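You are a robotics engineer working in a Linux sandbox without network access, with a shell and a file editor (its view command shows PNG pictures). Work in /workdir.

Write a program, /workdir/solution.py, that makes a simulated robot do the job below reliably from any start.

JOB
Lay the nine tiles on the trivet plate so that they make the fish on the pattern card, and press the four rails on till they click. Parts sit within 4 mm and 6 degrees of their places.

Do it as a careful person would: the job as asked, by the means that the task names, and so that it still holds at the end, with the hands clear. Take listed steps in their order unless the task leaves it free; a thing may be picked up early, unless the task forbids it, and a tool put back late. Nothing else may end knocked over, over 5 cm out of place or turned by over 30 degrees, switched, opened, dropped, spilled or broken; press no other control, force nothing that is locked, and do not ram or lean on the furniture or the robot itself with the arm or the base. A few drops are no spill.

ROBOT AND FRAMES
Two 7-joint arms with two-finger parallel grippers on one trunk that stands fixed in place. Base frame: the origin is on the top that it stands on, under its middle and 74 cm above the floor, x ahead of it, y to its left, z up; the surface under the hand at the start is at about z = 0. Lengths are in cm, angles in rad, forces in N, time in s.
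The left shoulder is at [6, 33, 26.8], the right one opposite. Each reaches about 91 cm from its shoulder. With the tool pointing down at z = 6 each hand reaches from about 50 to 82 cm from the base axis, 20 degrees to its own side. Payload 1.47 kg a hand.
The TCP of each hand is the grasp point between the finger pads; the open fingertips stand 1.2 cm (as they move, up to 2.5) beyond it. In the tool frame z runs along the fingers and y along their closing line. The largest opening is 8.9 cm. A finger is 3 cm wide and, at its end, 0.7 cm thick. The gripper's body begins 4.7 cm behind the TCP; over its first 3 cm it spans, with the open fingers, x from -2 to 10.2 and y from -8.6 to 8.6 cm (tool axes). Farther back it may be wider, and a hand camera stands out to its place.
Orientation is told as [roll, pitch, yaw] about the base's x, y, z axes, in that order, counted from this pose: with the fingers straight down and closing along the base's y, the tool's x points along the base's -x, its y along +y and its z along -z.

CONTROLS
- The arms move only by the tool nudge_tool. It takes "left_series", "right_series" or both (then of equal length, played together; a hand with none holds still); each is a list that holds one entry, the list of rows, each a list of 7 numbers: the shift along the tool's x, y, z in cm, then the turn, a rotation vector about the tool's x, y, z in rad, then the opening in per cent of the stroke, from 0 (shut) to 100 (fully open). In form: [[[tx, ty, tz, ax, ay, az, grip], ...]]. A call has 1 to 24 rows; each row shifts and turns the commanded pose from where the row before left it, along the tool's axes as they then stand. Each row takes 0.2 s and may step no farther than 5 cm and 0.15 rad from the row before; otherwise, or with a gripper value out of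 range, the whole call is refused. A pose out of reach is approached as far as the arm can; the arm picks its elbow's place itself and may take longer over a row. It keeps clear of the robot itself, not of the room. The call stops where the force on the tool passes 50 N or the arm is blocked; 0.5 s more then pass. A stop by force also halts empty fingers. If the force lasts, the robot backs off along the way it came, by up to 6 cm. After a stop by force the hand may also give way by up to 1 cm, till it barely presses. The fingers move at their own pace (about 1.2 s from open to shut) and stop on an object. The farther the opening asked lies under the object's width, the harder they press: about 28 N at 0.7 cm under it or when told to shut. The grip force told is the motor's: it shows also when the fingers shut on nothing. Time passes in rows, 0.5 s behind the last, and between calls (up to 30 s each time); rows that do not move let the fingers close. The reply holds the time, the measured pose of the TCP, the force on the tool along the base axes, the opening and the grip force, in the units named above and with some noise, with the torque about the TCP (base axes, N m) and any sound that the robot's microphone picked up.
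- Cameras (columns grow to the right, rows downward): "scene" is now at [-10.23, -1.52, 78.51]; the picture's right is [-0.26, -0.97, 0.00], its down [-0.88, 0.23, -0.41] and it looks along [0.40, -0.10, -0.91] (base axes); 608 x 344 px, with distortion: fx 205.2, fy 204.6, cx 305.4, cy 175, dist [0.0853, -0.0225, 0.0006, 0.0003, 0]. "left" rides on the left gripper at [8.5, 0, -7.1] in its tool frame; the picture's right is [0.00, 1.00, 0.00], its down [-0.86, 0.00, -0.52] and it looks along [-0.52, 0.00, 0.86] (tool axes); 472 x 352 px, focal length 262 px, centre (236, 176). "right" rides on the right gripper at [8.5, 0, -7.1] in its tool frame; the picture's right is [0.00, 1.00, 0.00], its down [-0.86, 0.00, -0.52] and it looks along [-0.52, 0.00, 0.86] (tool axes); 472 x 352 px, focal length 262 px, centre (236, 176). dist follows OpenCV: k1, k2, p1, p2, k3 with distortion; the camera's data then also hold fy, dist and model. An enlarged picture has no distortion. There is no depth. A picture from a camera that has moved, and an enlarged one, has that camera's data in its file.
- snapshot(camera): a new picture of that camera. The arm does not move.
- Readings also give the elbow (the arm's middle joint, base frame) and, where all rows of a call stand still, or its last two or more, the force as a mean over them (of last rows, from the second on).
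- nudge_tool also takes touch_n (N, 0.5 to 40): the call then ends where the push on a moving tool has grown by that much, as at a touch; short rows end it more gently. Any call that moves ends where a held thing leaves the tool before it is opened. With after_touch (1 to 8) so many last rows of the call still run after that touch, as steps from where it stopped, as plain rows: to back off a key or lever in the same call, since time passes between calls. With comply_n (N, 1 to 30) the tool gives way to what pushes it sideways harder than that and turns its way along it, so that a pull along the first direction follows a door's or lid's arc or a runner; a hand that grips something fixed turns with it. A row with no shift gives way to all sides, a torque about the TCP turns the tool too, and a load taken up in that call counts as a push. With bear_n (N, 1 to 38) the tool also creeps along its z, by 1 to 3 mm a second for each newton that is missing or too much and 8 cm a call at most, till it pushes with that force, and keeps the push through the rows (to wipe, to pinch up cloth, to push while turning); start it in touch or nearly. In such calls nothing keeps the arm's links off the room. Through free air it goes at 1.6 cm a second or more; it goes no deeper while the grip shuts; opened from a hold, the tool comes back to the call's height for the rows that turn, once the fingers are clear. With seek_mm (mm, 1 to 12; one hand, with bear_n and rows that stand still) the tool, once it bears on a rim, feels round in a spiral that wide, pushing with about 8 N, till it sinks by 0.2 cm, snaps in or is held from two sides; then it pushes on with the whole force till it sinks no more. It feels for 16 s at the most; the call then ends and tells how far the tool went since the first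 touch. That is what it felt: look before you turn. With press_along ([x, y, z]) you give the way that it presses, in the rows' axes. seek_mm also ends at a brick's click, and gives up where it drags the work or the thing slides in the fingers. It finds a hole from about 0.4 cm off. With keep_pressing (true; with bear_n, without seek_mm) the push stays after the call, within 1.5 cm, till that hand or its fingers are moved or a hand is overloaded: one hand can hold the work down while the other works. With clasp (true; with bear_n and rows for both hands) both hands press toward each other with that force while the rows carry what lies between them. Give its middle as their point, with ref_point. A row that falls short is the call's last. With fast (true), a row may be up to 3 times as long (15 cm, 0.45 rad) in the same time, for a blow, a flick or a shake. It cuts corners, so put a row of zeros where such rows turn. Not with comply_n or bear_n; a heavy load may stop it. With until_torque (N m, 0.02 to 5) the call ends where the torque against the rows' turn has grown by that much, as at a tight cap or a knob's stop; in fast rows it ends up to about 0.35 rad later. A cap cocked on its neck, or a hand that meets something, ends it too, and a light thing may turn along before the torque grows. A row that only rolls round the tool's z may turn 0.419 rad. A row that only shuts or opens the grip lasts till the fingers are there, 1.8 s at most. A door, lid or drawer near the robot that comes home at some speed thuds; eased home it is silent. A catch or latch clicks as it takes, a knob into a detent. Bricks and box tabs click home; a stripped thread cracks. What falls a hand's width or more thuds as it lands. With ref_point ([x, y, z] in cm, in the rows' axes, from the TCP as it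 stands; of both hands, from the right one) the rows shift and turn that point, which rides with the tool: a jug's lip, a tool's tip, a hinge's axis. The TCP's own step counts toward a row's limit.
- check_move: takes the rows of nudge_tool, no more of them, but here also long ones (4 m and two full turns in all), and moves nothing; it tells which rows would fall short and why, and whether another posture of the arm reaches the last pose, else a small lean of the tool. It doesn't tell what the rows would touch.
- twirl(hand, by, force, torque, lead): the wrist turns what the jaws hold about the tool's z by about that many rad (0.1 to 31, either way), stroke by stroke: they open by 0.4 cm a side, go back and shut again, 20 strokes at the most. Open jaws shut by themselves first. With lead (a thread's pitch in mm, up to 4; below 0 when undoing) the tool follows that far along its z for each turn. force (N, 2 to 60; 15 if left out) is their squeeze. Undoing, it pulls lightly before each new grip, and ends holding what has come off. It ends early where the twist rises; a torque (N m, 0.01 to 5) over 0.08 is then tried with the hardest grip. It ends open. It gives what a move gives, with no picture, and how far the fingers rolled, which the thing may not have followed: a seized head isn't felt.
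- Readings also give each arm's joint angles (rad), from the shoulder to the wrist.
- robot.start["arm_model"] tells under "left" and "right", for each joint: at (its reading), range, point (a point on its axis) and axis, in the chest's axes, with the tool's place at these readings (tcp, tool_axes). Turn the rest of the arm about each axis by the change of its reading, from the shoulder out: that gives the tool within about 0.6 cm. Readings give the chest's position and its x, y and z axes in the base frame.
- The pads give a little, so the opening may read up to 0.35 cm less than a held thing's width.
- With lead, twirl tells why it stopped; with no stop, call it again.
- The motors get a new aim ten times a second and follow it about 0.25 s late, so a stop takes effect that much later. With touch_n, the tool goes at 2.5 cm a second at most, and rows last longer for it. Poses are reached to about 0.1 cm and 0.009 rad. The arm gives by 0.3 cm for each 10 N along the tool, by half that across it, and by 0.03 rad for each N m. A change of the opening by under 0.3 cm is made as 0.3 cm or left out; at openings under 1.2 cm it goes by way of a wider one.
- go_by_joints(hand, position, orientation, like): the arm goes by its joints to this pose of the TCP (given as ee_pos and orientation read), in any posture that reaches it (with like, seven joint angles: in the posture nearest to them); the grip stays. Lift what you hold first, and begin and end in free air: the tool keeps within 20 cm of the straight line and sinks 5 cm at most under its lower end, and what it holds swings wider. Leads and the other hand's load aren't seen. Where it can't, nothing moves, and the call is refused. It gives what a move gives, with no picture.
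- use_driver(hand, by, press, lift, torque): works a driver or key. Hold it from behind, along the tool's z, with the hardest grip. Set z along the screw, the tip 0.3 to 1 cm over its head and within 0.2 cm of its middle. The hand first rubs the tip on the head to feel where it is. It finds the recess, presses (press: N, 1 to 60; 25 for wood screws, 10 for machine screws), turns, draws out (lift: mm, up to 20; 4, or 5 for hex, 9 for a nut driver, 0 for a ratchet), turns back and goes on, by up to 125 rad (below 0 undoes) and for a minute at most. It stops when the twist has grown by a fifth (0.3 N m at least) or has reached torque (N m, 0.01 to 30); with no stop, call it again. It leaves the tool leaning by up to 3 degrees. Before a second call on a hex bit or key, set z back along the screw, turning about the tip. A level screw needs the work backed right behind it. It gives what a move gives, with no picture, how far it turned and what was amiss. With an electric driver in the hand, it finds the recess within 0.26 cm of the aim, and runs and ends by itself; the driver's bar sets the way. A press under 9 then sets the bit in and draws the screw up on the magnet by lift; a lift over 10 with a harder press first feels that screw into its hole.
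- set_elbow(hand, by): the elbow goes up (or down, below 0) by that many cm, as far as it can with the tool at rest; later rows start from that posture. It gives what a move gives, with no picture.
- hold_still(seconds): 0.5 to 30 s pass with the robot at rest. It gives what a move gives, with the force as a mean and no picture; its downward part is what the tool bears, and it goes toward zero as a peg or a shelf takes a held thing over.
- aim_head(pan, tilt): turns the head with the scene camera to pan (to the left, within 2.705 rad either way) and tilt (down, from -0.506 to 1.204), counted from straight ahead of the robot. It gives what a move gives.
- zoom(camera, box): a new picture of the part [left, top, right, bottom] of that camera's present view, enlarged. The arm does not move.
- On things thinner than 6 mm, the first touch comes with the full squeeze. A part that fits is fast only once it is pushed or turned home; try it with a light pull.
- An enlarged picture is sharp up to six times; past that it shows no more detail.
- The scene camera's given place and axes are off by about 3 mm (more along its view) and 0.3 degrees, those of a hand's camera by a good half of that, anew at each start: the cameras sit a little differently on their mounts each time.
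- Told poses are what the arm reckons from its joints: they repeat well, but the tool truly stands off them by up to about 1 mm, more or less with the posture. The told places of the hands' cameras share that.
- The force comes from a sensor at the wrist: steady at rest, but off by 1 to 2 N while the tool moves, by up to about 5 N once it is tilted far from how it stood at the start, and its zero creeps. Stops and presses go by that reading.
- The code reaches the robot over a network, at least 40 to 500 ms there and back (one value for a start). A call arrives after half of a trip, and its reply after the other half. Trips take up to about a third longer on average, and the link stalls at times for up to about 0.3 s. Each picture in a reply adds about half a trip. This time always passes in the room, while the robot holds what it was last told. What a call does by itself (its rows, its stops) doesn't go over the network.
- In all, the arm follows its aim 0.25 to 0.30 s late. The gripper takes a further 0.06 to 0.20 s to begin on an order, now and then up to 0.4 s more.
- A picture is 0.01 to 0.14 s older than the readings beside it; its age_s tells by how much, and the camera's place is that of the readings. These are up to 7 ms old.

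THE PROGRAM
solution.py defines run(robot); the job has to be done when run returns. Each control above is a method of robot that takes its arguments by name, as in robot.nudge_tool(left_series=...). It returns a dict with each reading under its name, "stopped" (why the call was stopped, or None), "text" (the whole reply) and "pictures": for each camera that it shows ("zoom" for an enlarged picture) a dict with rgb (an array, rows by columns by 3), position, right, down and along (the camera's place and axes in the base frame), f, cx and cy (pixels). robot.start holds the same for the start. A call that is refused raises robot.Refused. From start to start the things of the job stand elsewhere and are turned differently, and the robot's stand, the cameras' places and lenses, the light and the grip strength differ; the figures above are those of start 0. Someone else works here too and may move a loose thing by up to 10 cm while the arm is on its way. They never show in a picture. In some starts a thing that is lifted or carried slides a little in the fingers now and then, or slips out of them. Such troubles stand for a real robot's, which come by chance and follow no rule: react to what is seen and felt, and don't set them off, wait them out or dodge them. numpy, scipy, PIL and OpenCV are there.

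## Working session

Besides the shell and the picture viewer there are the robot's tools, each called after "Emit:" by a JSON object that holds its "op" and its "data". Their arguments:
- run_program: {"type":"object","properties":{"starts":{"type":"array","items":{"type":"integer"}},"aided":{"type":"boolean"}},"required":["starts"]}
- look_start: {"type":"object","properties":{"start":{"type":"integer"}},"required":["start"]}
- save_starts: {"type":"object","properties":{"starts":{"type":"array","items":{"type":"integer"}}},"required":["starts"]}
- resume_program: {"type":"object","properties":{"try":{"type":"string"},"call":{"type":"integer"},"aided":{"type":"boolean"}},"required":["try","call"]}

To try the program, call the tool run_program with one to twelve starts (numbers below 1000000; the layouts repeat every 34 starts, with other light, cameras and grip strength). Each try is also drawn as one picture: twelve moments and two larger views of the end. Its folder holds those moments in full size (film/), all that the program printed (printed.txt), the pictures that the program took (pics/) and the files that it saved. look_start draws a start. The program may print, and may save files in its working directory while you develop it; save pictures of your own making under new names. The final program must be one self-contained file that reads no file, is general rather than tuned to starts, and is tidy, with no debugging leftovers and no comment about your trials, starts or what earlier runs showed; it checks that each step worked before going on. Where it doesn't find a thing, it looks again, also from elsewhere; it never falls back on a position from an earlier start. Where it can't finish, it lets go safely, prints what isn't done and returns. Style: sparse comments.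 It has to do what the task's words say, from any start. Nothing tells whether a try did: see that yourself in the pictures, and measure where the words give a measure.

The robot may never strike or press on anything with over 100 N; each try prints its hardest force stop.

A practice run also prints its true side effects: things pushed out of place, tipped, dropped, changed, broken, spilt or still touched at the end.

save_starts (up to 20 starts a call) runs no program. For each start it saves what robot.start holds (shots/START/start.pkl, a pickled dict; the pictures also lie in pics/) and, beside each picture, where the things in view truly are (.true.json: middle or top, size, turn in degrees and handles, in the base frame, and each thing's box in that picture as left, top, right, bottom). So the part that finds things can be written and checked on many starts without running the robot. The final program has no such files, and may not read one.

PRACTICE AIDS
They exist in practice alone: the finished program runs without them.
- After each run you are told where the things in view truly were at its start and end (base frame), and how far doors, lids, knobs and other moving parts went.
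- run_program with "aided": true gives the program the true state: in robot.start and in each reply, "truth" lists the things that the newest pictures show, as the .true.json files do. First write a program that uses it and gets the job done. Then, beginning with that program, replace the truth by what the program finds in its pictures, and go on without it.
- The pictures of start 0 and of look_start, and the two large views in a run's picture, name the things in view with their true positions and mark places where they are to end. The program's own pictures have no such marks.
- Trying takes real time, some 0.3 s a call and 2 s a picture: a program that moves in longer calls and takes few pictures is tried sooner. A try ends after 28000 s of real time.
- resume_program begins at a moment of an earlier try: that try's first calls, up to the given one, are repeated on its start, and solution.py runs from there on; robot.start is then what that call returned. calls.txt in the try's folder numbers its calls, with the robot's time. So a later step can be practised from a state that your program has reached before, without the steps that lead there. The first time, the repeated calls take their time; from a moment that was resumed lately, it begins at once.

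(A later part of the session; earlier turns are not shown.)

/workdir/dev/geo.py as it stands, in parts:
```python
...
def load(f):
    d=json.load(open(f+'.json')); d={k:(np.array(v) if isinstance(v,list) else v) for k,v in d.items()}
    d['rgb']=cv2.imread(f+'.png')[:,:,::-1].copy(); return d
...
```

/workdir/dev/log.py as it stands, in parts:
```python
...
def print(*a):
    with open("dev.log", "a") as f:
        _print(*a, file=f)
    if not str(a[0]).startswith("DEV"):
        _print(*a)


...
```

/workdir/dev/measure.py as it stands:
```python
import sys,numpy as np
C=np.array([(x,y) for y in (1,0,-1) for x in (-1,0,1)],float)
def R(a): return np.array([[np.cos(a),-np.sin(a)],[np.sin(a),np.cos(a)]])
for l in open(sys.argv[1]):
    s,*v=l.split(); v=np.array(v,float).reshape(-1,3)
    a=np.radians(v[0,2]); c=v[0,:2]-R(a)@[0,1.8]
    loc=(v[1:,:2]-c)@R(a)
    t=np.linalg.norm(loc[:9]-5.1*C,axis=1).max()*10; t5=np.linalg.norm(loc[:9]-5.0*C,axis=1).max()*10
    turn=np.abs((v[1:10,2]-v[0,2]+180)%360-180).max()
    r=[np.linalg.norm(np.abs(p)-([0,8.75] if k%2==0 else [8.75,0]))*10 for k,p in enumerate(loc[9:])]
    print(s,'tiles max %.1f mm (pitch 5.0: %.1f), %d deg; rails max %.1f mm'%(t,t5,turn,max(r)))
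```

Emit:
{"op": "run_program", "data": {"starts": [98,99,101,102,103,104,105,106,107,108,109,110]}}

```text
start 98: the program ran to its end; ended at 799 s after 432 calls; force stops 0; side effects: none; picture: runs/031_start98/film.png
truly, at the start (base frame, cm): trivet plate middle [32.0, -21.3, 1.0], turned -171.0 degrees; sgraffito tile middle [25.2, -53.8, 0.6], turned -30.0 degrees; sgraffito tile middle [41.2, -3.6, 0.6], turned -105.0 degrees; sgraffito tile middle [10.1, -15.1, 0.6], turned -2.0 degrees; sgraffito tile middle [41.4, -41.2, 0.6], turned 149.0 degrees; sgraffito tile middle [30.0, 23.8, 0.6], turned 61.0 degrees; sgraffito tile middle [30.2, -40.9, 0.6], turned 101.0 degrees; sgraffito tile middle [15.8, -24.4, 0.6], turned -84.0 degrees; sgraffito tile middle [51.3, 7.2, 0.6], turned 70.0 degrees; sgraffito tile middle [27.4, 8.0, 0.6], turned 150.0 degrees; long rail middle [43.0, 20.6, 0.6], turned -132.0 degrees; short rail middle [16.0, 0.5, 0.6], turned -180.0 degrees; short rail middle [43.9, -54.8, 0.6], turned 33.0 degrees; pattern card middle [64.6, -20.5, 13.3], turned -93.0 degrees
truly, at the end (base frame, cm): trivet plate middle [32.0, -21.3, 1.0], turned -171.0 degrees; sgraffito tile middle [37.4, -23.7, 1.5], turned -171.0 degrees; sgraffito tile middle [32.5, -24.4, 1.5], turned -171.0 degrees; sgraffito tile middle [27.5, -25.1, 1.5], turned -171.0 degrees; sgraffito tile middle [36.8, -18.7, 1.5], turned -171.0 degrees; sgraffito tile middle [31.8, -19.4, 1.5], turned -171.0 degrees; sgraffito tile middle [26.8, -20.2, 1.5], turned -171.0 degrees; sgraffito tile middle [36.0, -13.7, 1.5], turned -171.0 degrees; sgraffito tile middle [31.0, -14.5, 1.5], turned -171.0 degrees; sgraffito tile middle [26.0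, -15.2, 1.5], turned -171.0 degrees; long rail middle [30.3, -10.9, 1.5], turned -171.0 degrees; short rail middle [40.3, -18.1, 1.5], turned -171.0 degrees; long rail middle [33.1, -28.1, 1.5], turned 9.0 degrees; short rail middle [23.1, -20.9, 1.5], turned -171.0 degrees
Setback: tile 7 is not in the fingers.
The fish is laid and the four rails are pressed on.

start 99: the program ran to its end; ended at 680 s after 390 calls; force stops 0; side effects: none; picture: runs/031_start99/film.png
truly, at the start (base frame, cm): trivet plate middle [35.5, -21.7, 1.0], turned -88.0 degrees; sgraffito tile middle [46.6, -39.6, 0.6], turned 97.0 degrees; sgraffito tile middle [12.4, -16.7, 0.6], turned 173.0 degrees; sgraffito tile middle [20.5, 0.3, 0.6], turned -172.0 degrees; sgraffito tile middle [34.3, -54.7, 0.6], turned -8.0 degrees; sgraffito tile middle [17.4, -28.8, 0.6], turned -63.0 degrees; sgraffito tile middle [48.1, -49.1, 0.6], turned -61.0 degrees; sgraffito tile middle [26.8, 22.6, 0.6], turned 174.0 degrees; sgraffito tile middle [14.7, 9.4, 0.6], turned -162.0 degrees; long rail middle [39.8, 8.2, 0.6], turned -54.0 degrees; short rail middle [29.5, 9.8, 0.6], turned -173.0 degrees; short rail middle [51.3, -25.6, 0.6], turned -173.0 degrees; pattern card middle [64.8, -22.3, 13.3], turned -91.0 degrees
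truly, at the end (base frame, cm): trivet plate middle [35.5, -21.7, 1.0], turned -88.0 degrees; sgraffito tile middle [38.5, -16.6, 1.5], turned -87.0 degrees; sgraffito tile middle [38.8, -21.5, 1.5], turned -87.0 degrees; sgraffito tile middle [39.0, -26.5, 1.5], turned -87.0 degrees; sgraffito tile middle [33.5, -16.8, 1.5], turned -88.0 degrees; sgraffito tile middle [33.8, -21.8, 1.5], turned -87.0 degrees; sgraffito tile middle [34.0, -26.8, 1.5], turned -87.0 degrees; sgraffito tile middle [28.5, -16.9, 1.5], turned -88.0 degrees; sgraffito tile middle [28.8, -22.0, 1.5], turned -87.0 degrees; sgraffito tile middle [28.9, -27.0, 1.5], turned -87.0 degrees; long rail middle [42.4, -21.4, 1.5], turned -88.0 degrees; short rail middle [33.3, -13.1, 1.5], turned -88.0 degrees; long rail middle [25.0, -22.2, 1.5], turned -87.0 degrees; short rail middle [34.1, -30.6, 1.5], turned 92.0 degrees
The fish is laid and the four rails are pressed on.

start 101: the program ran to its end; ended at 723 s after 386 calls; force stops 0; side effects: none; picture: runs/031_start101/film.png
truly, at the start (base frame, cm): trivet plate middle [41.6, -10.9, 1.0], turned -44.0 degrees; sgraffito tile middle [45.7, -44.6, 0.6], turned 145.0 degrees; sgraffito tile middle [58.0, -20.4, 0.6], turned -48.0 degrees; sgraffito tile middle [12.5, -18.1, 0.6], turned -77.0 degrees; sgraffito tile middle [53.4, -33.7, 0.6], turned 119.0 degrees; sgraffito tile middle [20.5, -31.2, 0.6], turned 166.0 degrees; sgraffito tile middle [25.2, -22.0, 0.6], turned -49.0 degrees; sgraffito tile middle [34.3, -28.4, 0.6], turned 27.0 degrees; sgraffito tile middle [4.1, 13.0, 0.6], turned -119.0 degrees; sgraffito tile middle [24.1, -0.3, 0.6], turned -86.0 degrees; long rail middle [3.1,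 -14.5, 0.6], turned 59.0 degrees; short rail middle [15.6, 7.4, 0.6], turned -8.0 degrees; long rail middle [65.9, -43.0, 0.6], turned 128.0 degrees; short rail middle [37.9, -39.4, 0.6], turned 117.0 degrees; pattern card middle [68.2, -4.2, 13.3], turned -46.0 degrees
truly, at the end (base frame, cm): trivet plate middle [41.6, -10.9, 1.0], turned -44.0 degrees; sgraffito tile middle [40.1, -5.2, 1.5], turned -44.0 degrees; sgraffito tile middle [43.8, -8.5, 1.5], turned -44.0 degrees; sgraffito tile middle [47.5, -12.0, 1.5], turned -43.0 degrees; sgraffito tile middle [36.7, -8.8, 1.5], turned -44.0 degrees; sgraffito tile middle [40.4, -12.2, 1.5], turned -43.0 degrees; sgraffito tile middle [44.0, -15.7, 1.5], turned -43.0 degrees; sgraffito tile middle [33.2, -12.4, 1.5], turned -44.0 degrees; sgraffito tile middle [36.9, -15.9, 1.5], turned -43.0 degrees; sgraffito tile middle [40.6, -19.3, 1.5], turned -43.0 degrees; long rail middle [34.3, -18.5, 1.5], turned -44.0 degrees; short rail middle [34.0, -6.2, 1.5], turned -43.0 degrees; long rail middle [46.4, -5.9, 1.5], turned 136.0 degrees; short rail middle [46.7, -18.2, 1.5], turned 136.0 degrees
Setback: the fingers did not get down round tile 5.
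The fish is laid and the four rails are pressed on.

start 102: the program ran to its end; ended at 1023 s after 563 calls; force stops 0; side effects: none; picture: runs/031_start102/film.png
truly, at the start (base frame, cm): trivet plate middle [30.7, -26.0, 1.0], turned 136.0 degrees; sgraffito tile middle [50.3, -41.4, 0.6], turned 135.0 degrees; sgraffito tile middle [-6.6, -6.4, 0.6], turned 109.0 degrees; sgraffito tile middle [6.1, -9.2, 0.6], turned 139.0 degrees; sgraffito tile middle [59.5, -47.5, 0.6], turned 56.0 degrees; sgraffito tile middle [12.9, -19.7, 0.6], turned -97.0 degrees; sgraffito tile middle [49.1, -14.2, 0.6], turned 87.0 degrees; sgraffito tile middle [54.2, -33.3, 0.6], turned 93.0 degrees; sgraffito tile middle [23.0, -8.1, 0.6], turned -120.0 degrees; sgraffito tile middle [37.8, -2.9, 0.6], turned -107.0 degrees; long rail middle [14.5, 19.2, 0.6], turned 3.0 degrees; short rail middle [27.0, 7.9, 0.6], turned 102.0 degrees; long rail middle [63.7, -33.0, 0.6], turned -46.0 degrees; short rail middle [72.9, -22.8, 0.6], turned 140.0 degrees; pattern card middle [60.0, 3.4, 13.3], turned -45.0 degrees
truly, at the end (base frame, cm): trivet plate middle [30.7, -26.0, 1.0], turned 136.0 degrees; sgraffito tile middle [32.1, -31.9, 1.5], turned 136.0 degrees; sgraffito tile middle [28.6, -28.3, 1.5], turned 136.0 degrees; sgraffito tile middle [24.9, -24.9, 1.5], turned 136.0 degrees; sgraffito tile middle [35.6, -28.2, 1.5], turned 136.0 degrees; sgraffito tile middle [32.0, -24.7, 1.5], turned 136.0 degrees; sgraffito tile middle [28.4, -21.2, 1.5], turned 136.0 degrees; sgraffito tile middle [39.1, -24.5, 1.5], turned 136.0 degrees; sgraffito tile middle [35.5, -21.1, 1.5], turned 136.0 degrees; sgraffito tile middle [31.8, -17.6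, 1.5], turned 136.0 degrees; long rail middle [25.8, -31.0, 1.5], turned 136.0 degrees; short rail middle [25.6, -18.6, 1.5], turned 136.0 degrees; long rail middle [38.0, -18.4, 1.5], turned -44.0 degrees; short rail middle [38.2, -30.7, 1.5], turned 136.0 degrees
Setback: tile 2 is not where it was seen.
Setback: go_by_joints refused: it found no way there; nothing moved.
Setback: go_by_joints refused: it found no way there; nothing moved.
Setback: go_by_joints refused: it found no way there; nothing moved.
Setback: go_by_joints refused: it found no way there; nothing moved.
Setback: go_by_joints refused: it found no way there; nothing moved.
Setback: go_by_joints refused: it found no way there; nothing moved.
Setback: go_by_joints refused: it found no way there; nothing moved.
Setback: go_by_joints refused: it found no way there; nothing moved.
Setback: go_by_joints refused: it found no way there; nothing moved.
Setback: go_by_joints refused: it found no way there; nothing moved.
Setback: go_by_joints refused: it found no way there; nothing moved.
Setback: go_by_joints refused: it found no way there; nothing moved.
Setback: tile 2 is not in the fingers.
The fish is laid and the four rails are pressed on.

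start 103: the program ran to its end; ended at 737 s after 435 calls; force stops 0; side effects: none; picture: runs/031_start103/film.png
truly, at the start (base frame, cm): trivet plate middle [42.3, 13.6, 1.0], turned -133.0 degrees; sgraffito tile middle [20.2, 24.9, 0.6], turned 56.0 degrees; sgraffito tile middle [55.7, 28.3, 0.6], turned -160.0 degrees; sgraffito tile middle [62.2, 54.4, 0.6], turned 97.0 degrees; sgraffito tile middle [13.6, -0.8, 0.6], turned -6.0 degrees; sgraffito tile middle [47.1, 36.4, 0.6], turned 147.0 degrees; sgraffito tile middle [9.8, 21.8, 0.6], turned 1.0 degrees; sgraffito tile middle [32.4, -17.1, 0.6], turned -172.0 degrees; sgraffito tile middle [37.2, 40.6, 0.6], turned 39.0 degrees; sgraffito tile middle [46.7, 49.0, 0.6], turned -40.0 degrees; long rail middle [68.1, 49.9, 0.6], turned -132.0 degrees; short rail middle [72.1, 37.9, 0.6], turned 4.0 degrees; long rail middle [24.9, -5.3, 0.6], turned 53.0 degrees; short rail middle [33.6, -5.4, 0.6], turned -39.0 degrees; pattern card middle [60.4, -2.2, 13.3], turned -137.0 degrees
truly, at the end (base frame, cm): trivet plate middle [42.3, 13.6, 1.0], turned -133.0 degrees; sgraffito tile middle [48.1, 15.0, 1.5], turned -133.0 degrees; sgraffito tile middle [44.7, 11.4, 1.5], turned -133.0 degrees; sgraffito tile middle [41.2, 7.8, 1.5], turned -133.0 degrees; sgraffito tile middle [44.6, 18.6, 1.5], turned -133.0 degrees; sgraffito tile middle [41.2, 15.0, 1.5], turned -133.0 degrees; sgraffito tile middle [37.7, 11.3, 1.5], turned -133.0 degrees; sgraffito tile middle [40.9, 22.1, 1.5], turned -132.0 degrees; sgraffito tile middle [37.5, 18.4, 1.5], turned -132.0 degrees; sgraffito tile middle [34.0, 14.7, 1.5], turned -133.0 degrees; long rail middle [47.4, 8.9,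 1.5], turned -133.0 degrees; short rail middle [35.0, 8.5, 1.5], turned 47.0 degrees; long rail middle [34.6, 20.9, 1.5], turned 47.0 degrees; short rail middle [47.0, 21.2, 1.5], turned -133.0 degrees
Setback: tile 4 is not in the fingers.
Setback: tile 6 is not in the fingers.
Setback: tile 6 is not in the fingers.
Setback: tile 1 is not in the fingers.
Setback: tile 1 does not sit well in the fingers.
The fish is laid and the four rails are pressed on.

start 104: the program ran to its end; ended at 913 s after 440 calls; force stops 0; side effects: none; picture: runs/031_start104/film.png
truly, at the start (base frame, cm): trivet plate middle [34.3, -20.4, 1.0], turned 91.0 degrees; sgraffito tile middle [32.8, -39.2, 0.6], turned -143.0 degrees; sgraffito tile middle [36.0, -3.1, 0.6], turned 29.0 degrees; sgraffito tile middle [25.6, -2.4, 0.6], turned 90.0 degrees; sgraffito tile middle [47.3, -37.6, 0.6], turned -109.0 degrees; sgraffito tile middle [47.6, 1.6, 0.6], turned -90.0 degrees; sgraffito tile middle [39.0, -47.1, 0.6], turned -87.0 degrees; sgraffito tile middle [14.7, -15.3, 0.6], turned 91.0 degrees; sgraffito tile middle [27.7, 10.7, 0.6], turned -84.0 degrees; sgraffito tile middle [17.7, 5.6, 0.6], turned -165.0 degrees; long rail middle [41.2, 21.8, 0.6], turned 52.0 degrees; short rail middle [49.8, -12.1, 0.6], turned 1.0 degrees; long rail middle [21.5, -45.1, 0.6], turned 90.0 degrees; short rail middle [57.2, -50.5, 0.6], turned -125.0 degrees; pattern card middle [64.4, -19.3, 13.3], turned -93.0 degrees
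truly, at the end (base frame, cm): trivet plate middle [34.3, -20.4, 1.0], turned 91.0 degrees; sgraffito tile middle [31.4, -25.5, 1.5], turned 91.0 degrees; sgraffito tile middle [31.2, -20.5, 1.5], turned 91.0 degrees; sgraffito tile middle [31.3, -15.5, 1.5], turned 91.0 degrees; sgraffito tile middle [36.4, -25.4, 1.5], turned 91.0 degrees; sgraffito tile middle [36.2, -20.4, 1.5], turned 91.0 degrees; sgraffito tile middle [36.3, -15.4, 1.5], turned 91.0 degrees; sgraffito tile middle [41.4, -25.3, 1.5], turned 91.0 degrees; sgraffito tile middle [41.2, -20.3, 1.5], turned 91.0 degrees; sgraffito tile middle [41.3, -15.3, 1.5], turned 91.0 degrees; long rail middle [27.4, -20.5, 1.5], turned 91.0 degrees; short rail middle [36.3, -29.1, 1.5], turned 91.0 degrees; long rail middle [44.9, -20.2, 1.5], turned 91.0 degrees; short rail middle [36.0, -11.6, 1.5], turned 91.0 degrees
The fish is laid and the four rails are pressed on.

start 105: the program ran to its end; ended at 1032 s after 594 calls; force stops 0; side effects: none; picture: runs/031_start105/film.png
truly, at the start (base frame, cm): trivet plate middle [29.8, 26.6, 1.0], turned -92.0 degrees; sgraffito tile middle [22.1, -14.4, 0.6], turned 81.0 degrees; sgraffito tile middle [20.9, 67.4, 0.6], turned 147.0 degrees; sgraffito tile middle [-0.5, 50.7, 0.6], turned -93.0 degrees; sgraffito tile middle [22.5, 0.6, 0.6], turned -69.0 degrees; sgraffito tile middle [19.0, 45.5, 0.6], turned 49.0 degrees; sgraffito tile middle [24.7, 11.1, 0.6], turned 15.0 degrees; sgraffito tile middle [2.5, 12.7, 0.6], turned -31.0 degrees; sgraffito tile middle [29.0, 43.7, 0.6], turned 60.0 degrees; sgraffito tile middle [19.8, 58.2, 0.6], turned 155.0 degrees; long rail middle [47.0, 43.0, 0.6], turned 87.0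 degrees; short rail middle [39.1, 46.3, 0.6], turned 28.0 degrees; long rail middle [45.6, -12.6, 0.6], turned -14.0 degrees; short rail middle [42.1, 0.4, 0.6], turned 141.0 degrees; pattern card middle [60.4, 24.8, 13.3], turned -90.0 degrees
truly, at the end (base frame, cm): trivet plate middle [29.8, 26.6, 1.0], turned -92.0 degrees; sgraffito tile middle [33.2, 31.6, 1.5], turned -92.0 degrees; sgraffito tile middle [32.9, 26.5, 1.5], turned -92.0 degrees; sgraffito tile middle [32.8, 21.5, 1.5], turned -92.0 degrees; sgraffito tile middle [28.2, 31.7, 1.5], turned -93.0 degrees; sgraffito tile middle [28.0, 26.7, 1.5], turned -92.0 degrees; sgraffito tile middle [27.8, 21.7, 1.5], turned -92.0 degrees; sgraffito tile middle [23.2, 31.9, 1.5], turned -93.0 degrees; sgraffito tile middle [23.0, 26.9, 1.5], turned -92.0 degrees; sgraffito tile middle [22.8, 21.9, 1.5], turned -92.0 degrees; long rail middle [19.3, 27.0, 1.5], turned 88.0 degrees; short rail middle [28.4, 35.4, 1.5], turned -93.0 degrees; long rail middle [36.8, 26.3, 1.5], turned -92.0 degrees; short rail middle [27.6, 17.9, 1.5], turned 88.0 degrees
Setback: a long rail is not where it was seen.
The fish is laid and the four rails are pressed on.

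start 106: the program ran to its end; ended at 649 s after 346 calls; force stops 0; side effects: none; picture: runs/031_start106/film.png
truly, at the start (base frame, cm): trivet plate middle [33.7, 3.8, 1.0], turned -107.0 degrees; sgraffito tile middle [12.1, -0.5, 0.6], turned -41.0 degrees; sgraffito tile middle [3.4, 19.5, 0.6], turned 147.0 degrees; sgraffito tile middle [22.1, 25.1, 0.6], turned 93.0 degrees; sgraffito tile middle [30.4, -21.2, 0.6], turned -113.0 degrees; sgraffito tile middle [14.1, 17.6, 0.6], turned 43.0 degrees; sgraffito tile middle [19.0, -16.0, 0.6], turned 88.0 degrees; sgraffito tile middle [27.1, -29.7, 0.6], turned 151.0 degrees; sgraffito tile middle [36.5, 24.9, 0.6], turned 163.0 degrees; sgraffito tile middle [23.7, 39.7, 0.6], turned -109.0 degrees; long rail middle [37.3, 46.6, 0.6], turned -42.0 degrees; short rail middle [51.3, 30.7, 0.6], turned 115.0 degrees; long rail middle [36.5, -21.9, 0.6], turned -91.0 degrees; short rail middle [42.5, -25.8, 0.6], turned -172.0 degrees; pattern card middle [61.1, 3.0, 13.3], turned -89.0 degrees
truly, at the end (base frame, cm): trivet plate middle [33.7, 3.8, 1.0], turned -107.0 degrees; sgraffito tile middle [38.3, 7.7, 1.5], turned -107.0 degrees; sgraffito tile middle [36.8, 2.9, 1.5], turned -107.0 degrees; sgraffito tile middle [35.3, -1.9, 1.5], turned -107.0 degrees; sgraffito tile middle [33.5, 9.2, 1.5], turned -107.0 degrees; sgraffito tile middle [32.0, 4.4, 1.5], turned -107.0 degrees; sgraffito tile middle [30.6, -0.4, 1.5], turned -107.0 degrees; sgraffito tile middle [28.6, 10.6, 1.5], turned -107.0 degrees; sgraffito tile middle [27.2, 5.8, 1.5], turned -107.0 degrees; sgraffito tile middle [25.7, 1.0, 1.5], turned -107.0 degrees; long rail middle [40.3, 1.8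, 1.5], turned -107.0 degrees; short rail middle [34.6, 12.7, 1.5], turned 73.0 degrees; long rail middle [23.6, 7.0, 1.5], turned -107.0 degrees; short rail middle [29.4, -4.0, 1.5], turned -107.0 degrees
The fish is laid and the four rails are pressed on.

start 107: the program ran to its end; ended at 696 s after 381 calls; force stops 0; side effects: none; picture: runs/031_start107/film.png
truly, at the start (base frame, cm): trivet plate middle [38.9, -19.3, 1.0], turned 172.0 degrees; sgraffito tile middle [24.4, -0.5, 0.6], turned -77.0 degrees; sgraffito tile middle [18.6, 8.2, 0.6], turned 117.0 degrees; sgraffito tile middle [16.3, -23.8, 0.6], turned 90.0 degrees; sgraffito tile middle [29.7, 18.6, 0.6], turned -178.0 degrees; sgraffito tile middle [29.7, -37.6, 0.6], turned -179.0 degrees; sgraffito tile middle [21.0, -15.1, 0.6], turned 111.0 degrees; sgraffito tile middle [33.4, 5.6, 0.6], turned -172.0 degrees; long rail middle [40.4, 8.1, 0.6], turned -89.0 degrees; short rail middle [46.0, 9.5, 0.6], turned -3.0 degrees; long rail middle [42.0, -45.9, 0.6], turned -84.0 degrees; short rail middle [47.7, -42.3, 0.6], turned -5.0 degrees; pattern card middle [63.9, -19.1, 13.3], turned -92.0 degrees
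truly, at the end (base frame, cm): trivet plate middle [38.9, -19.3, 1.0], turned 172.0 degrees; sgraffito tile middle [43.5, -23.2, 1.5], turned 172.0 degrees; sgraffito tile middle [38.5, -22.4, 1.5], turned 172.0 degrees; sgraffito tile middle [33.5, -21.6, 1.5], turned 171.0 degrees; sgraffito tile middle [44.3, -18.3, 1.5], turned 172.0 degrees; sgraffito tile middle [39.2, -17.5, 1.5], turned 171.0 degrees; sgraffito tile middle [34.2, -16.7, 1.5], turned 171.0 degrees; sgraffito tile middle [45.0, -13.2, 1.5], turned 171.0 degrees; sgraffito tile middle [40.1, -12.5, 1.5], turned 171.0 degrees; sgraffito tile middle [35.0, -11.7, 1.5], turned 172.0 degrees; long rail middle [40.5, -8.8, 1.5], turned -8.0 degrees; short rail middle [30.6, -16.2, 1.5], turned -9.0 degrees; long rail middle [37.9, -26.1, 1.5], turned -8.0 degrees; short rail middle [47.9, -18.8, 1.5], turned -8.0 degrees
Setback: tile 9 is not in the fingers.
The fish is laid and the four rails are pressed on.

start 108: the program ran to its end; ended at 781 s after 434 calls; force stops 0; side effects: none; picture: runs/031_start108/film.png
truly, at the start (base frame, cm): trivet plate middle [37.7, -18.0, 1.0], turned -45.0 degrees; sgraffito tile middle [35.1, -51.0, 0.6], turned 153.0 degrees; sgraffito tile middle [24.7, -6.4, 0.6], turned 40.0 degrees; sgraffito tile middle [16.0, 0.6, 0.6], turned 129.0 degrees; sgraffito tile middle [51.4, -33.0, 0.6], turned 90.0 degrees; sgraffito tile middle [13.9, -12.5, 0.6], turned 37.0 degrees; sgraffito tile middle [59.7, -16.2, 0.6], turned -76.0 degrees; sgraffito tile middle [68.1, -25.0, 0.6], turned -116.0 degrees; sgraffito tile middle [6.8, -21.1, 0.6], turned 28.0 degrees; sgraffito tile middle [20.0, -29.6, 0.6], turned -136.0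 degrees; long rail middle [27.1, 1.8, 0.6], turned -40.0 degrees; short rail middle [35.5, 11.0, 0.6], turned 115.0 degrees; long rail middle [67.0, -39.8, 0.6], turned -52.0 degrees; short rail middle [50.4, -5.3, 0.6], turned -128.0 degrees; pattern card middle [64.2, 0.5, 13.3], turned -44.0 degrees
truly, at the end (base frame, cm): trivet plate middle [37.7, -18.0, 1.0], turned -45.0 degrees; sgraffito tile middle [36.3, -12.2, 1.5], turned -45.0 degrees; sgraffito tile middle [39.8, -15.8, 1.5], turned -45.0 degrees; sgraffito tile middle [43.5, -19.2, 1.5], turned -45.0 degrees; sgraffito tile middle [32.8, -15.7, 1.5], turned -45.0 degrees; sgraffito tile middle [36.3, -19.3, 1.5], turned -45.0 degrees; sgraffito tile middle [39.9, -22.9, 1.5], turned -44.0 degrees; sgraffito tile middle [29.3, -19.5, 1.5], turned -46.0 degrees; sgraffito tile middle [32.9, -23.0, 1.5], turned -45.0 degrees; sgraffito tile middle [36.5, -26.5, 1.5], turned -44.0 degrees; long rail middle [30.3, -25.5, 1.5], turned -45.0 degrees; short rail middle [42.7, -25.5, 1.5], turned 135.0 degrees; long rail middle [42.6, -13.1, 1.5], turned -45.0 degrees; short rail middle [30.3, -13.2, 1.5], turned -45.0 degrees
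Setback: the plate is not where it was seen.
The fish is laid and the four rails are pressed on.

start 109: the program ran to its end; ended at 958 s after 491 calls; force stops 0; side effects: none; picture: runs/031_start109/film.png
truly, at the start (base frame, cm): trivet plate middle [34.9, -16.5, 1.0], turned 96.0 degrees; sgraffito tile middle [8.5, 7.8, 0.6], turned -54.0 degrees; sgraffito tile middle [20.1, 7.5, 0.6], turned -65.0 degrees; sgraffito tile middle [10.3, -3.5, 0.6], turned 45.0 degrees; sgraffito tile middle [17.0, -18.5, 0.6], turned -130.0 degrees; sgraffito tile middle [5.4, -23.7, 0.6], turned 180.0 degrees; sgraffito tile middle [39.1, 27.6, 0.6], turned 18.0 degrees; sgraffito tile middle [30.1, 11.3, 0.6], turned 8.0 degrees; long rail middle [35.6, 12.1, 0.6], turned -90.0 degrees; short rail middle [42.5, 7.2, 0.6], turned -170.0 degrees; long rail middle [34.0, -42.1, 0.6], turned 101.0 degrees; short rail middle [50.2, -46.5, 0.6], turned 34.0 degrees; pattern card middle [59.2, -15.9, 13.3], turned -89.0 degrees
truly, at the end (base frame, cm): trivet plate middle [34.9, -16.5, 1.0], turned 96.0 degrees; sgraffito tile middle [32.2, -21.8, 1.5], turned 96.0 degrees; sgraffito tile middle [31.7, -16.8, 1.5], turned 96.0 degrees; sgraffito tile middle [31.2, -11.8, 1.5], turned 96.0 degrees; sgraffito tile middle [37.2, -21.4, 1.5], turned 96.0 degrees; sgraffito tile middle [36.7, -16.4, 1.5], turned 96.0 degrees; sgraffito tile middle [36.2, -11.4, 1.5], turned 96.0 degrees; sgraffito tile middle [42.2, -20.8, 1.5], turned 97.0 degrees; sgraffito tile middle [41.7, -15.8, 1.5], turned 96.0 degrees; sgraffito tile middle [41.2, -10.8, 1.5], turned 96.0 degrees; long rail middle [28.0, -17.2, 1.5], turned -84.0 degrees; short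 rail middle [35.9, -7.6, 1.5], turned -84.0 degrees; long rail middle [45.4, -15.5, 1.5], turned 96.0 degrees; short rail middle [37.6, -25.0, 1.5], turned 96.0 degrees
Setback: tile 9 is not in the fingers.
The fish is laid and the four rails are pressed on.

start 110: the program ran to its end; ended at 703 s after 385 calls; force stops 0; side effects: none; picture: runs/031_start110/film.png
truly, at the start (base frame, cm): trivet plate middle [33.4, -11.8, 1.0], turned -37.0 degrees; sgraffito tile middle [51.6, -28.6, 0.6], turned -144.0 degrees; sgraffito tile middle [24.0, -31.9, 0.6], turned -151.0 degrees; sgraffito tile middle [17.8, -24.0, 0.6], turned -62.0 degrees; sgraffito tile middle [26.8, -41.4, 0.6], turned -102.0 degrees; sgraffito tile middle [14.5, -4.9, 0.6], turned -99.0 degrees; sgraffito tile middle [45.2, -23.9, 0.6], turned 173.0 degrees; sgraffito tile middle [36.6, -45.0, 0.6], turned -113.0 degrees; sgraffito tile middle [-1.8, -9.8, 0.6], turned 44.0 degrees; sgraffito tile middle [14.0, 17.7, 0.6], turned 91.0 degrees; long rail middle [24.8, 7.6, 0.6], turned 38.0 degrees; short rail middle [26.5, 24.8, 0.6], turned -179.0 degrees; long rail middle [55.4, -22.0, 0.6], turned -39.0 degrees; short rail middle [54.7, -8.9, 0.6], turned -135.0 degrees; pattern card middle [54.1, 10.2, 13.3], turned -47.0 degrees
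truly, at the end (base frame, cm): trivet plate middle [33.4, -11.8, 1.0], turned -37.0 degrees; sgraffito tile middle [31.3, -6.1, 1.5], turned -37.0 degrees; sgraffito tile middle [35.3, -9.2, 1.5], turned -37.0 degrees; sgraffito tile middle [39.3, -12.2, 1.5], turned -37.0 degrees; sgraffito tile middle [28.3, -10.2, 1.5], turned -37.0 degrees; sgraffito tile middle [32.3, -13.2, 1.5], turned -37.0 degrees; sgraffito tile middle [36.3, -16.2, 1.5], turned -37.0 degrees; sgraffito tile middle [25.3, -14.2, 1.5], turned -37.0 degrees; sgraffito tile middle [29.3, -17.2, 1.5], turned -37.0 degrees; sgraffito tile middle [33.3, -20.2, 1.5], turned -37.0 degrees; long rail middle [27.0, -20.2, 1.5], turned 143.0 degrees; short rail middle [39.2, -18.5, 1.5], turned 143.0 degrees; long rail middle [37.6, -6.3, 1.5], turned -37.0 degrees; short rail middle [25.3, -7.9, 1.5], turned 143.0 degrees
The fish is laid and the four rails are pressed on.
```

```bash
cd /workdir && cat > tmp/r031.txt <<'EOF'
98 32.0 -21.3 -171 37.4 -23.7 -171 32.5 -24.4 -171 27.5 -25.1 -171 36.8 -18.7 -171 31.8 -19.4 -171 26.8 -20.2 -171 36.0 -13.7 -171 31.0 -14.5 -171 26.0 -15.2 -171 30.3 -10.9 -171 40.3 -18.1 -171 33.1 -28.1 9 23.1 -20.9 -171
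99 35.5 -21.7 -88 38.5 -16.6 -87 38.8 -21.5 -87 39.0 -26.5 -87 33.5 -16.8 -88 33.8 -21.8 -87 34.0 -26.8 -87 28.5 -16.9 -88 28.8 -22.0 -87 28.9 -27.0 -87 42.4 -21.4 -88 33.3 -13.1 -88 25.0 -22.2 -87 34.1 -30.6 92
101 41.6 -10.9 -44 40.1 -5.2 -44 43.8 -8.5 -44 47.5 -12.0 -43 36.7 -8.8 -44 40.4 -12.2 -43 44.0 -15.7 -43 33.2 -12.4 -44 36.9 -15.9 -43 40.6 -19.3 -43 34.3 -18.5 -44 34.0 -6.2 -43 46.4 -5.9 136 46.7 -18.2 136
102 30.7 -26.0 136 32.1 -31.9 136 28.6 -28.3 136 24.9 -24.9 136 35.6 -28.2 136 32.0 -24.7 136 28.4 -21.2 136 39.1 -24.5 136 35.5 -21.1 136 31.8 -17.6 136 25.8 -31.0 136 25.6 -18.6 136 38.0 -18.4 -44 38.2 -30.7 136
103 42.3 13.6 -133 48.1 15.0 -133 44.7 11.4 -133 41.2 7.8 -133 44.6 18.6 -133 41.2 15.0 -133 37.7 11.3 -133 40.9 22.1 -132 37.5 18.4 -132 34.0 14.7 -133 47.4 8.9 -133 35.0 8.5 47 34.6 20.9 47 47.0 21.2 -133
104 34.3 -20.4 91 31.4 -25.5 91 31.2 -20.5 91 31.3 -15.5 91 36.4 -25.4 91 36.2 -20.4 91 36.3 -15.4 91 41.4 -25.3 91 41.2 -20.3 91 41.3 -15.3 91 27.4 -20.5 91 36.3 -29.1 91 44.9 -20.2 91 36.0 -11.6 91
105 29.8 26.6 -92 33.2 31.6 -92 32.9 26.5 -92 32.8 21.5 -92 28.2 31.7 -93 28.0 26.7 -92 27.8 21.7 -92 23.2 31.9 -93 23.0 26.9 -92 22.8 21.9 -92 19.3 27.0 88 28.4 35.4 -93 36.8 26.3 -92 27.6 17.9 88
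106 33.7 3.8 -107 38.3 7.7 -107 36.8 2.9 -107 35.3 -1.9 -107 33.5 9.2 -107 32.0 4.4 -107 30.6 -0.4 -107 28.6 10.6 -107 27.2 5.8 -107 25.7 1.0 -107 40.3 1.8 -107 34.6 12.7 73 23.6 7.0 -107 29.4 -4.0 -107
107 38.9 -19.3 172 43.5 -23.2 172 38.5 -22.4 172 33.5 -21.6 171 44.3 -18.3 172 39.2 -17.5 171 34.2 -16.7 171 45.0 -13.2 171 40.1 -12.5 171 35.0 -11.7 172 40.5 -8.8 -8 30.6 -16.2 -9 37.9 -26.1 -8 47.9 -18.8 -8
108 37.7 -18.0 -45 36.3 -12.2 -45 39.8 -15.8 -45 43.5 -19.2 -45 32.8 -15.7 -45 36.3 -19.3 -45 39.9 -22.9 -44 29.3 -19.5 -46 32.9 -23.0 -45 36.5 -26.5 -44 30.3 -25.5 -45 42.7 -25.5 135 42.6 -13.1 -45 30.3 -13.2 -45
109 34.9 -16.5 96 32.2 -21.8 96 31.7 -16.8 96 31.2 -11.8 96 37.2 -21.4 96 36.7 -16.4 96 36.2 -11.4 96 42.2 -20.8 97 41.7 -15.8 96 41.2 -10.8 96 28.0 -17.2 -84 35.9 -7.6 -84 45.4 -15.5 96 37.6 -25.0 96
110 33.4 -11.8 -37 31.3 -6.1 -37 35.3 -9.2 -37 39.3 -12.2 -37 28.3 -10.2 -37 32.3 -13.2 -37 36.3 -16.2 -37 25.3 -14.2 -37 29.3 -17.2 -37 33.3 -20.2 -37 27.0 -20.2 143 39.2 -18.5 143 37.6 -6.3 -37 25.3 -7.9 143
EOF
python dev/measure.py tmp/r031.txt; grep -n -i "refus" runs/031_start102/calls.txt | head -5; grep -c . runs/031_start102/calls.txt; sed -n 55,260p runs/031_start102/calls.txt | awk '{printf "%s:%s:%s  ", $1,$2,substr($4,1,4)} END{print ""}'
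```

```text
98 tiles max 2.6 mm (pitch 5.0: 1.7), 0 deg; rails max 0.8 mm
99 tiles max 2.0 mm (pitch 5.0: 1.5), 1 deg; rails max 1.4 mm
101 tiles max 2.5 mm (pitch 5.0: 1.5), 1 deg; rails max 1.0 mm
102 tiles max 2.1 mm (pitch 5.0: 1.3), 0 deg; rails max 0.9 mm
103 tiles max 2.8 mm (pitch 5.0: 2.8), 1 deg; rails max 1.1 mm
104 tiles max 4.1 mm (pitch 5.0: 2.9), 0 deg; rails max 0.6 mm
105 tiles max 2.0 mm (pitch 5.0: 1.2), 1 deg; rails max 1.0 mm
106 tiles max 1.9 mm (pitch 5.0: 1.1), 0 deg; rails max 1.2 mm
107 tiles max 2.8 mm (pitch 5.0: 2.6), 1 deg; rails max 1.5 mm
108 tiles max 2.7 mm (pitch 5.0: 2.3), 1 deg; rails max 1.3 mm
109 tiles max 1.7 mm (pitch 5.0: 1.2), 1 deg; rails max 1.2 mm
110 tiles max 1.8 mm (pitch 5.0: 1.4), 0 deg; rails max 1.0 mm
524
55:107.1:go_b  56:109.7:go_b  57:121.0:go_b  58:123.0:go_b  59:125.2:go_b  60:127.0:go_b  61:129.4:go_b  62:131.7:go_b  63:134.1:go_b  64:134.3:snap  65:137.0:go_b  66:137.2:snap  67:139.9:go_b  68:140.2:snap  69:146.3:go_b  70:146.5:snap  71:148.3:nudg  72:153.7:go_b  73:153.9:snap  74:155.2:nudg  75:158.4:nudg  76:160.7:nudg  77:165.7:nudg  78:165.9:snap  79:167.5:nudg  80:171.1:nudg  81:172.6:nudg  82:173.8:nudg  83:175.0:nudg  84:178.2:go_b  85:181.3:go_b  86:184.9:go_b  87:186.3:go_b  88:187.6:go_b  89:189.9:go_b  90:192.4:go_b  91:194.5:go_b  92:197.2:go_b  93:200.5:go_b  94:202.3:go_b  95:204.7:go_b  96:206.1:go_b  97:207.6:go_b  98:209.8:nudg  99:210.0:snap  100:215.0:go_b  101:217.5:go_b  102:219.9:go_b  103:221.6:go_b  104:223.4:go_b  105:225.1:go_b  106:227.1:go_b  107:229.1:go_b  108:229.3:snap  109:233.0:go_b  110:235.5:go_b  111:237.3:nudg  112:240.1:go_b  113:241.9:go_b  114:243.8:go_b  115:244.0:snap  116:245.5:nudg  117:248.4:nudg  118:253.6:nudg  119:255.0:nudg  120:257.7:nudg  121:259.7:nudg  122:262.9:go_b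  123:264.9:go_b  124:266.8:go_b  125:269.0:go_b  126:270.9:go_b  127:273.4:go_b  128:273.6:snap  129:275.8:nudg  130:279.0:nudg  131:281.2:nudg  132:283.4:nudg  133:284.3:nudg  134:285.7:nudg  135:286.9:nudg  136:288.9:nudg  137:291.2:go_b  138:291.4:snap  139:296.0:go_b  140:296.2:snap  141:311.3:nudg  142:315.2:go_b  143:315.4:snap  144:316.9:nudg  145:319.9:nudg  146:321.8:nudg  147:327.8:nudg  148:329.0:nudg  149:332.8:nudg  150:334.1:nudg  151:335.3:nudg  152:337.4:nudg  153:338.6:nudg  154:339.9:go_b  155:340.1:snap  156:341.7:nudg  157:344.9:nudg  158:347.0:nudg  159:352.8:nudg  160:353.8:nudg  161:357.3:nudg  162:358.5:nudg  163:359.8:nudg  164:360.9:nudg  165:363.5:go_b  166:366.0:go_b  167:368.4:nudg  168:370.3:go_b  169:372.3:go_b  170:372.5:snap  171:373.9:nudg  172:377.1:nudg  173:379.2:nudg  174:384.2:nudg  175:384.4:snap  176:386.0:nudg  177:389.8:nudg  178:391.4:nudg  179:392.6:nudg  180:393.9:nudg  181:395.5:nudg  182:396.7:go_b  183:396.9:snap  184:399.2:nudg  185:403.2:go_b  186:403.4:snap  187:404.8:nudg  188:407.7:nudg  189:409.9:nudg  190:414.8:nudg  191:415.0:snap  192:416.6:nudg  193:420.6:nudg  194:422.2:nudg  195:423.1:nudg  196:424.9:nudg  197:426.0:nudg  198:427.7:nudg  199:429.3:go_b  200:429.5:snap  201:432.1:go_b  202:434.1:go_b  203:435.3:nudg  204:438.2:go_b  205:440.9:go_b  206:441.1:snap  207:442.5:nudg  208:445.5:nudg  209:447.4:nudg  210:453.0:nudg  211:455.5:nudg  212:455.7:snap  213:457.2:nudg  214:461.0:nudg  215:462.6:nudg  216:464.3:nudg  217:465.5:nudg  218:467.1:nudg  219:468.5:go_b  220:468.7:snap  221:471.2:nudg  222:474.5:go_b  223:474.7:snap  224:476.1:nudg  225:479.1:nudg  226:481.2:nudg  227:486.2:nudg  228:486.4:snap  229:488.1:nudg  230:491.0:nudg  231:492.8:nudg  232:494.1:nudg  233:495.3:nudg  234:496.9:nudg  235:498.5:go_b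  236:498.8:snap  237:505.5:go_b  238:508.4:go_b  239:510.0:nudg  240:511.9:go_b  241:513.7:go_b  242:513.9:snap  243:515.3:nudg  244:518.4:nudg  245:520.5:nudg  246:525.5:nudg  247:526.5:nudg  248:530.1:nudg  249:531.3:nudg  250:532.5:nudg  251:533.6:nudg  252:534.8:nudg  253:536.1:go_b  254:536.3:snap  255:537.7:nudg  256:540.6:nudg  257:542.6:nudg  258:547.5:nudg  259:547.8:snap  260:549.4:nudg  
```

View /workdir/runs/031_start102/film.png

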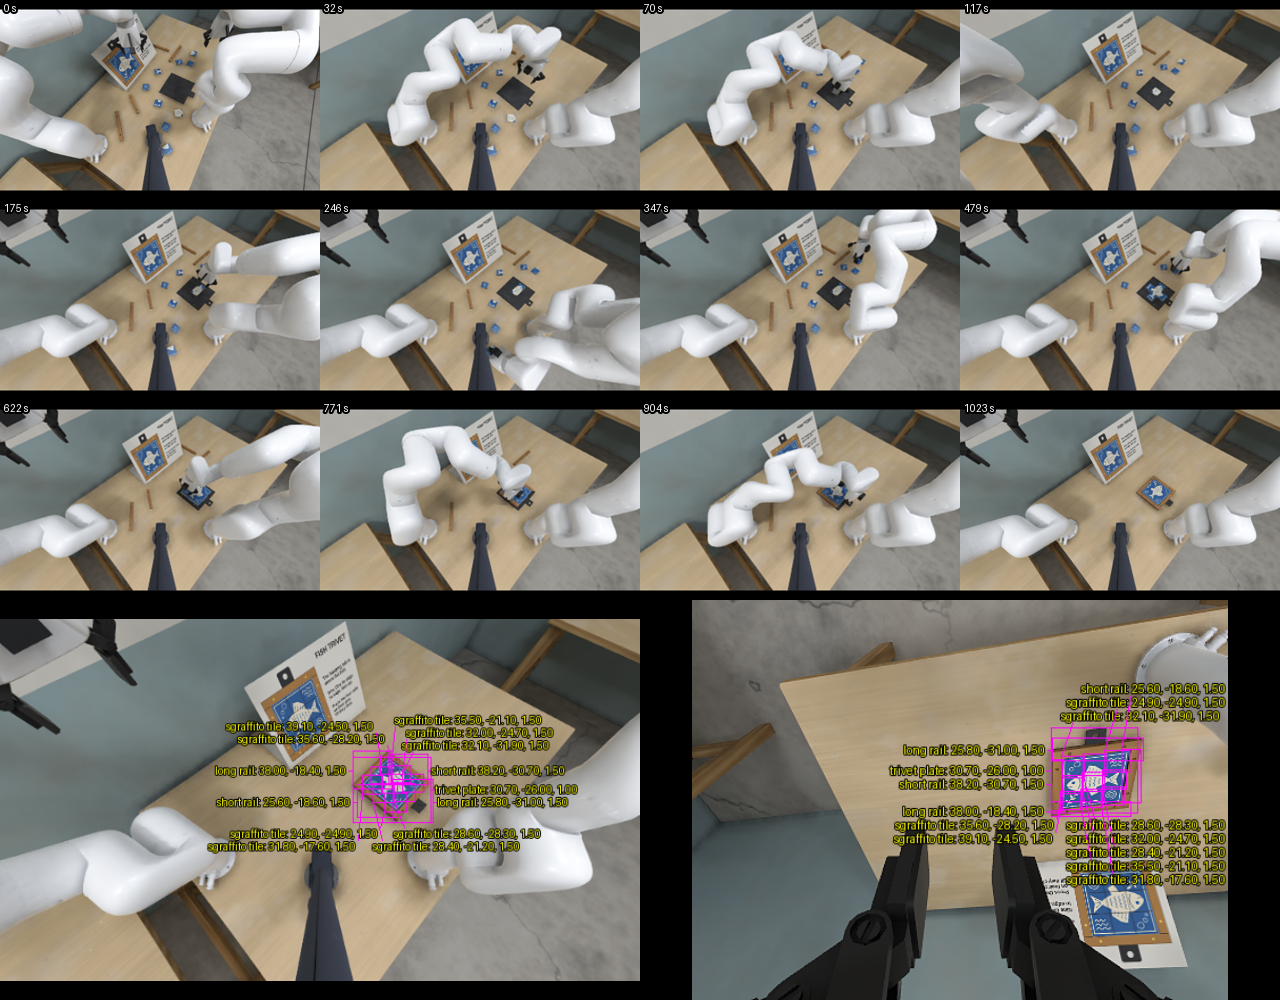

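```bash
cd /workdir; ls shots | head -50 | tr '\n' ' '; ls start0/pics; python - <<'EOF'
import json,glob
f=sorted(glob.glob('shots/0/pics/*scene*.true.json'))
print(f)
if f: print(json.dumps(json.load(open(f[0])))[:2500])
EOF
cat dev/log.py
```

```text
0 1 10 11 12 13 14 15 16 17 18 19 2 20 21 22 23 24 25 26 27 28 29 3 30 31 32 33 4 5 6 7 8 9 000_left.json
000_left.png
000_right.json
000_right.png
000_scene.json
000_scene.png
['shots/0/pics/000_scene.true.json']
{"time_s": 0.0, "things": [{"name": "trivet plate", "centre": [30.7, -26.0, 1.0], "size": [19.6, 23.2, 2.0], "yaw": 136.0, "tilt": 0, "foot_top_z": [0.0, 2.1], "box": [301, 124, 362, 177]}, {"name": "sgraffito tile", "centre": [50.3, -41.4, 0.6], "size": [5.0, 5.0, 1.2], "yaw": 135.0, "tilt": 0, "foot_top_z": [0.0, 1.2], "box": [347, 102, 361, 115]}, {"name": "sgraffito tile", "centre": [-6.6, -6.4, 0.6], "size": [5.0, 5.0, 1.2], "yaw": 109.0, "tilt": 0, "foot_top_z": [0.0, 1.2], "box": [307, 242, 327, 263]}, {"name": "sgraffito tile", "centre": [6.1, -9.2, 0.6], "size": [5.0, 5.0, 1.2], "yaw": 139.0, "tilt": 0, "foot_top_z": [0.0, 1.2], "box": [305, 206, 323, 224]}, {"name": "sgraffito tile", "centre": [59.5, -47.5, 0.6], "size": [5.0, 5.0, 1.2], "yaw": 56.0, "tilt": 0, "foot_top_z": [0.0, 1.2], "box": [353, 86, 366, 97]}, {"name": "sgraffito tile", "centre": [12.9, -19.7, 0.6], "size": [5.0, 5.0, 1.2], "yaw": -97.0, "tilt": 0, "foot_top_z": [0.0, 1.2], "box": [327, 184, 343, 199]}, {"name": "sgraffito tile", "centre": [49.1, -14.2, 0.6], "size": [5.0, 5.0, 1.2], "yaw": 87.0, "tilt": 0, "foot_top_z": [0.0, 1.2], "box": [293, 117, 305, 129]}, {"name": "sgraffito tile", "centre": [54.2, -33.3, 0.6], "size": [5.0, 5.0, 1.2], "yaw": 93.0, "tilt": 0, "foot_top_z": [0.0, 1.2], "box": [328, 100, 342, 112]}, {"name":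 "sgraffito tile", "centre": [23.0, -8.1, 0.6], "size": [5.0, 5.0, 1.2], "yaw": -120.0, "tilt": 0, "foot_top_z": [0.0, 1.2], "box": [293, 169, 308, 184]}, {"name": "sgraffito tile", "centre": [37.8, -2.9, 0.6], "size": [5.0, 5.0, 1.2], "yaw": -107.0, "tilt": 0, "foot_top_z": [0.0, 1.2], "box": [273, 143, 287, 155]}, {"name": "long rail", "centre": [14.5, 19.2, 0.6], "size": [19.6, 2.1, 1.2], "yaw": 3.0, "tilt": 0, "foot_top_z": [0.0, 1.2], "box": [228, 189, 244, 241]}, {"name": "short rail", "centre": [27.0, 7.9, 0.6], "size": [2.1, 15.3, 1.2], "yaw": 102.0, "tilt": 0, "foot_top_z": [0.0, 1.2], "box": [251, 161, 270, 195]}, {"name": "long rail", "centre": [63.7, -33.0, 0.6], "size": [19.6, 2.1, 1.2], "yaw": -46.0, "tilt": 0, "foot_top_z": [0.0, 1.2], "box": [317, 77, 339, 107]}, {"name": "short rail", "centre": [72.9, -22.8, 0.6], "size": [2.1, 15.3, 1.2], "yaw": 140.0, "tilt": 0, "foot_top_z": [0.0, 1.2], "box": [292, 76, 319, 89]}, {"name": "pattern card", "centre": [60.0, 3.4, 13.3], "size": [42.0, 19.3, 26.5], "yaw": -45.0, "tilt": 0, "foot_top_z": [0.0, 26.5], "box": [184, 47, 298, 156]}]}


_print = print


def print(*a):
    with open("dev.log", "a") as f:
        _print(*a, file=f)
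    if not str(a[0]).startswith("DEV"):
        _print(*a)


_run = run


def run(robot):
    import traceback
    try:
        _run(robot)
    except Exception as e:
        print("DEV", traceback.format_exc())
        _print("CRASH", repr(e))
```

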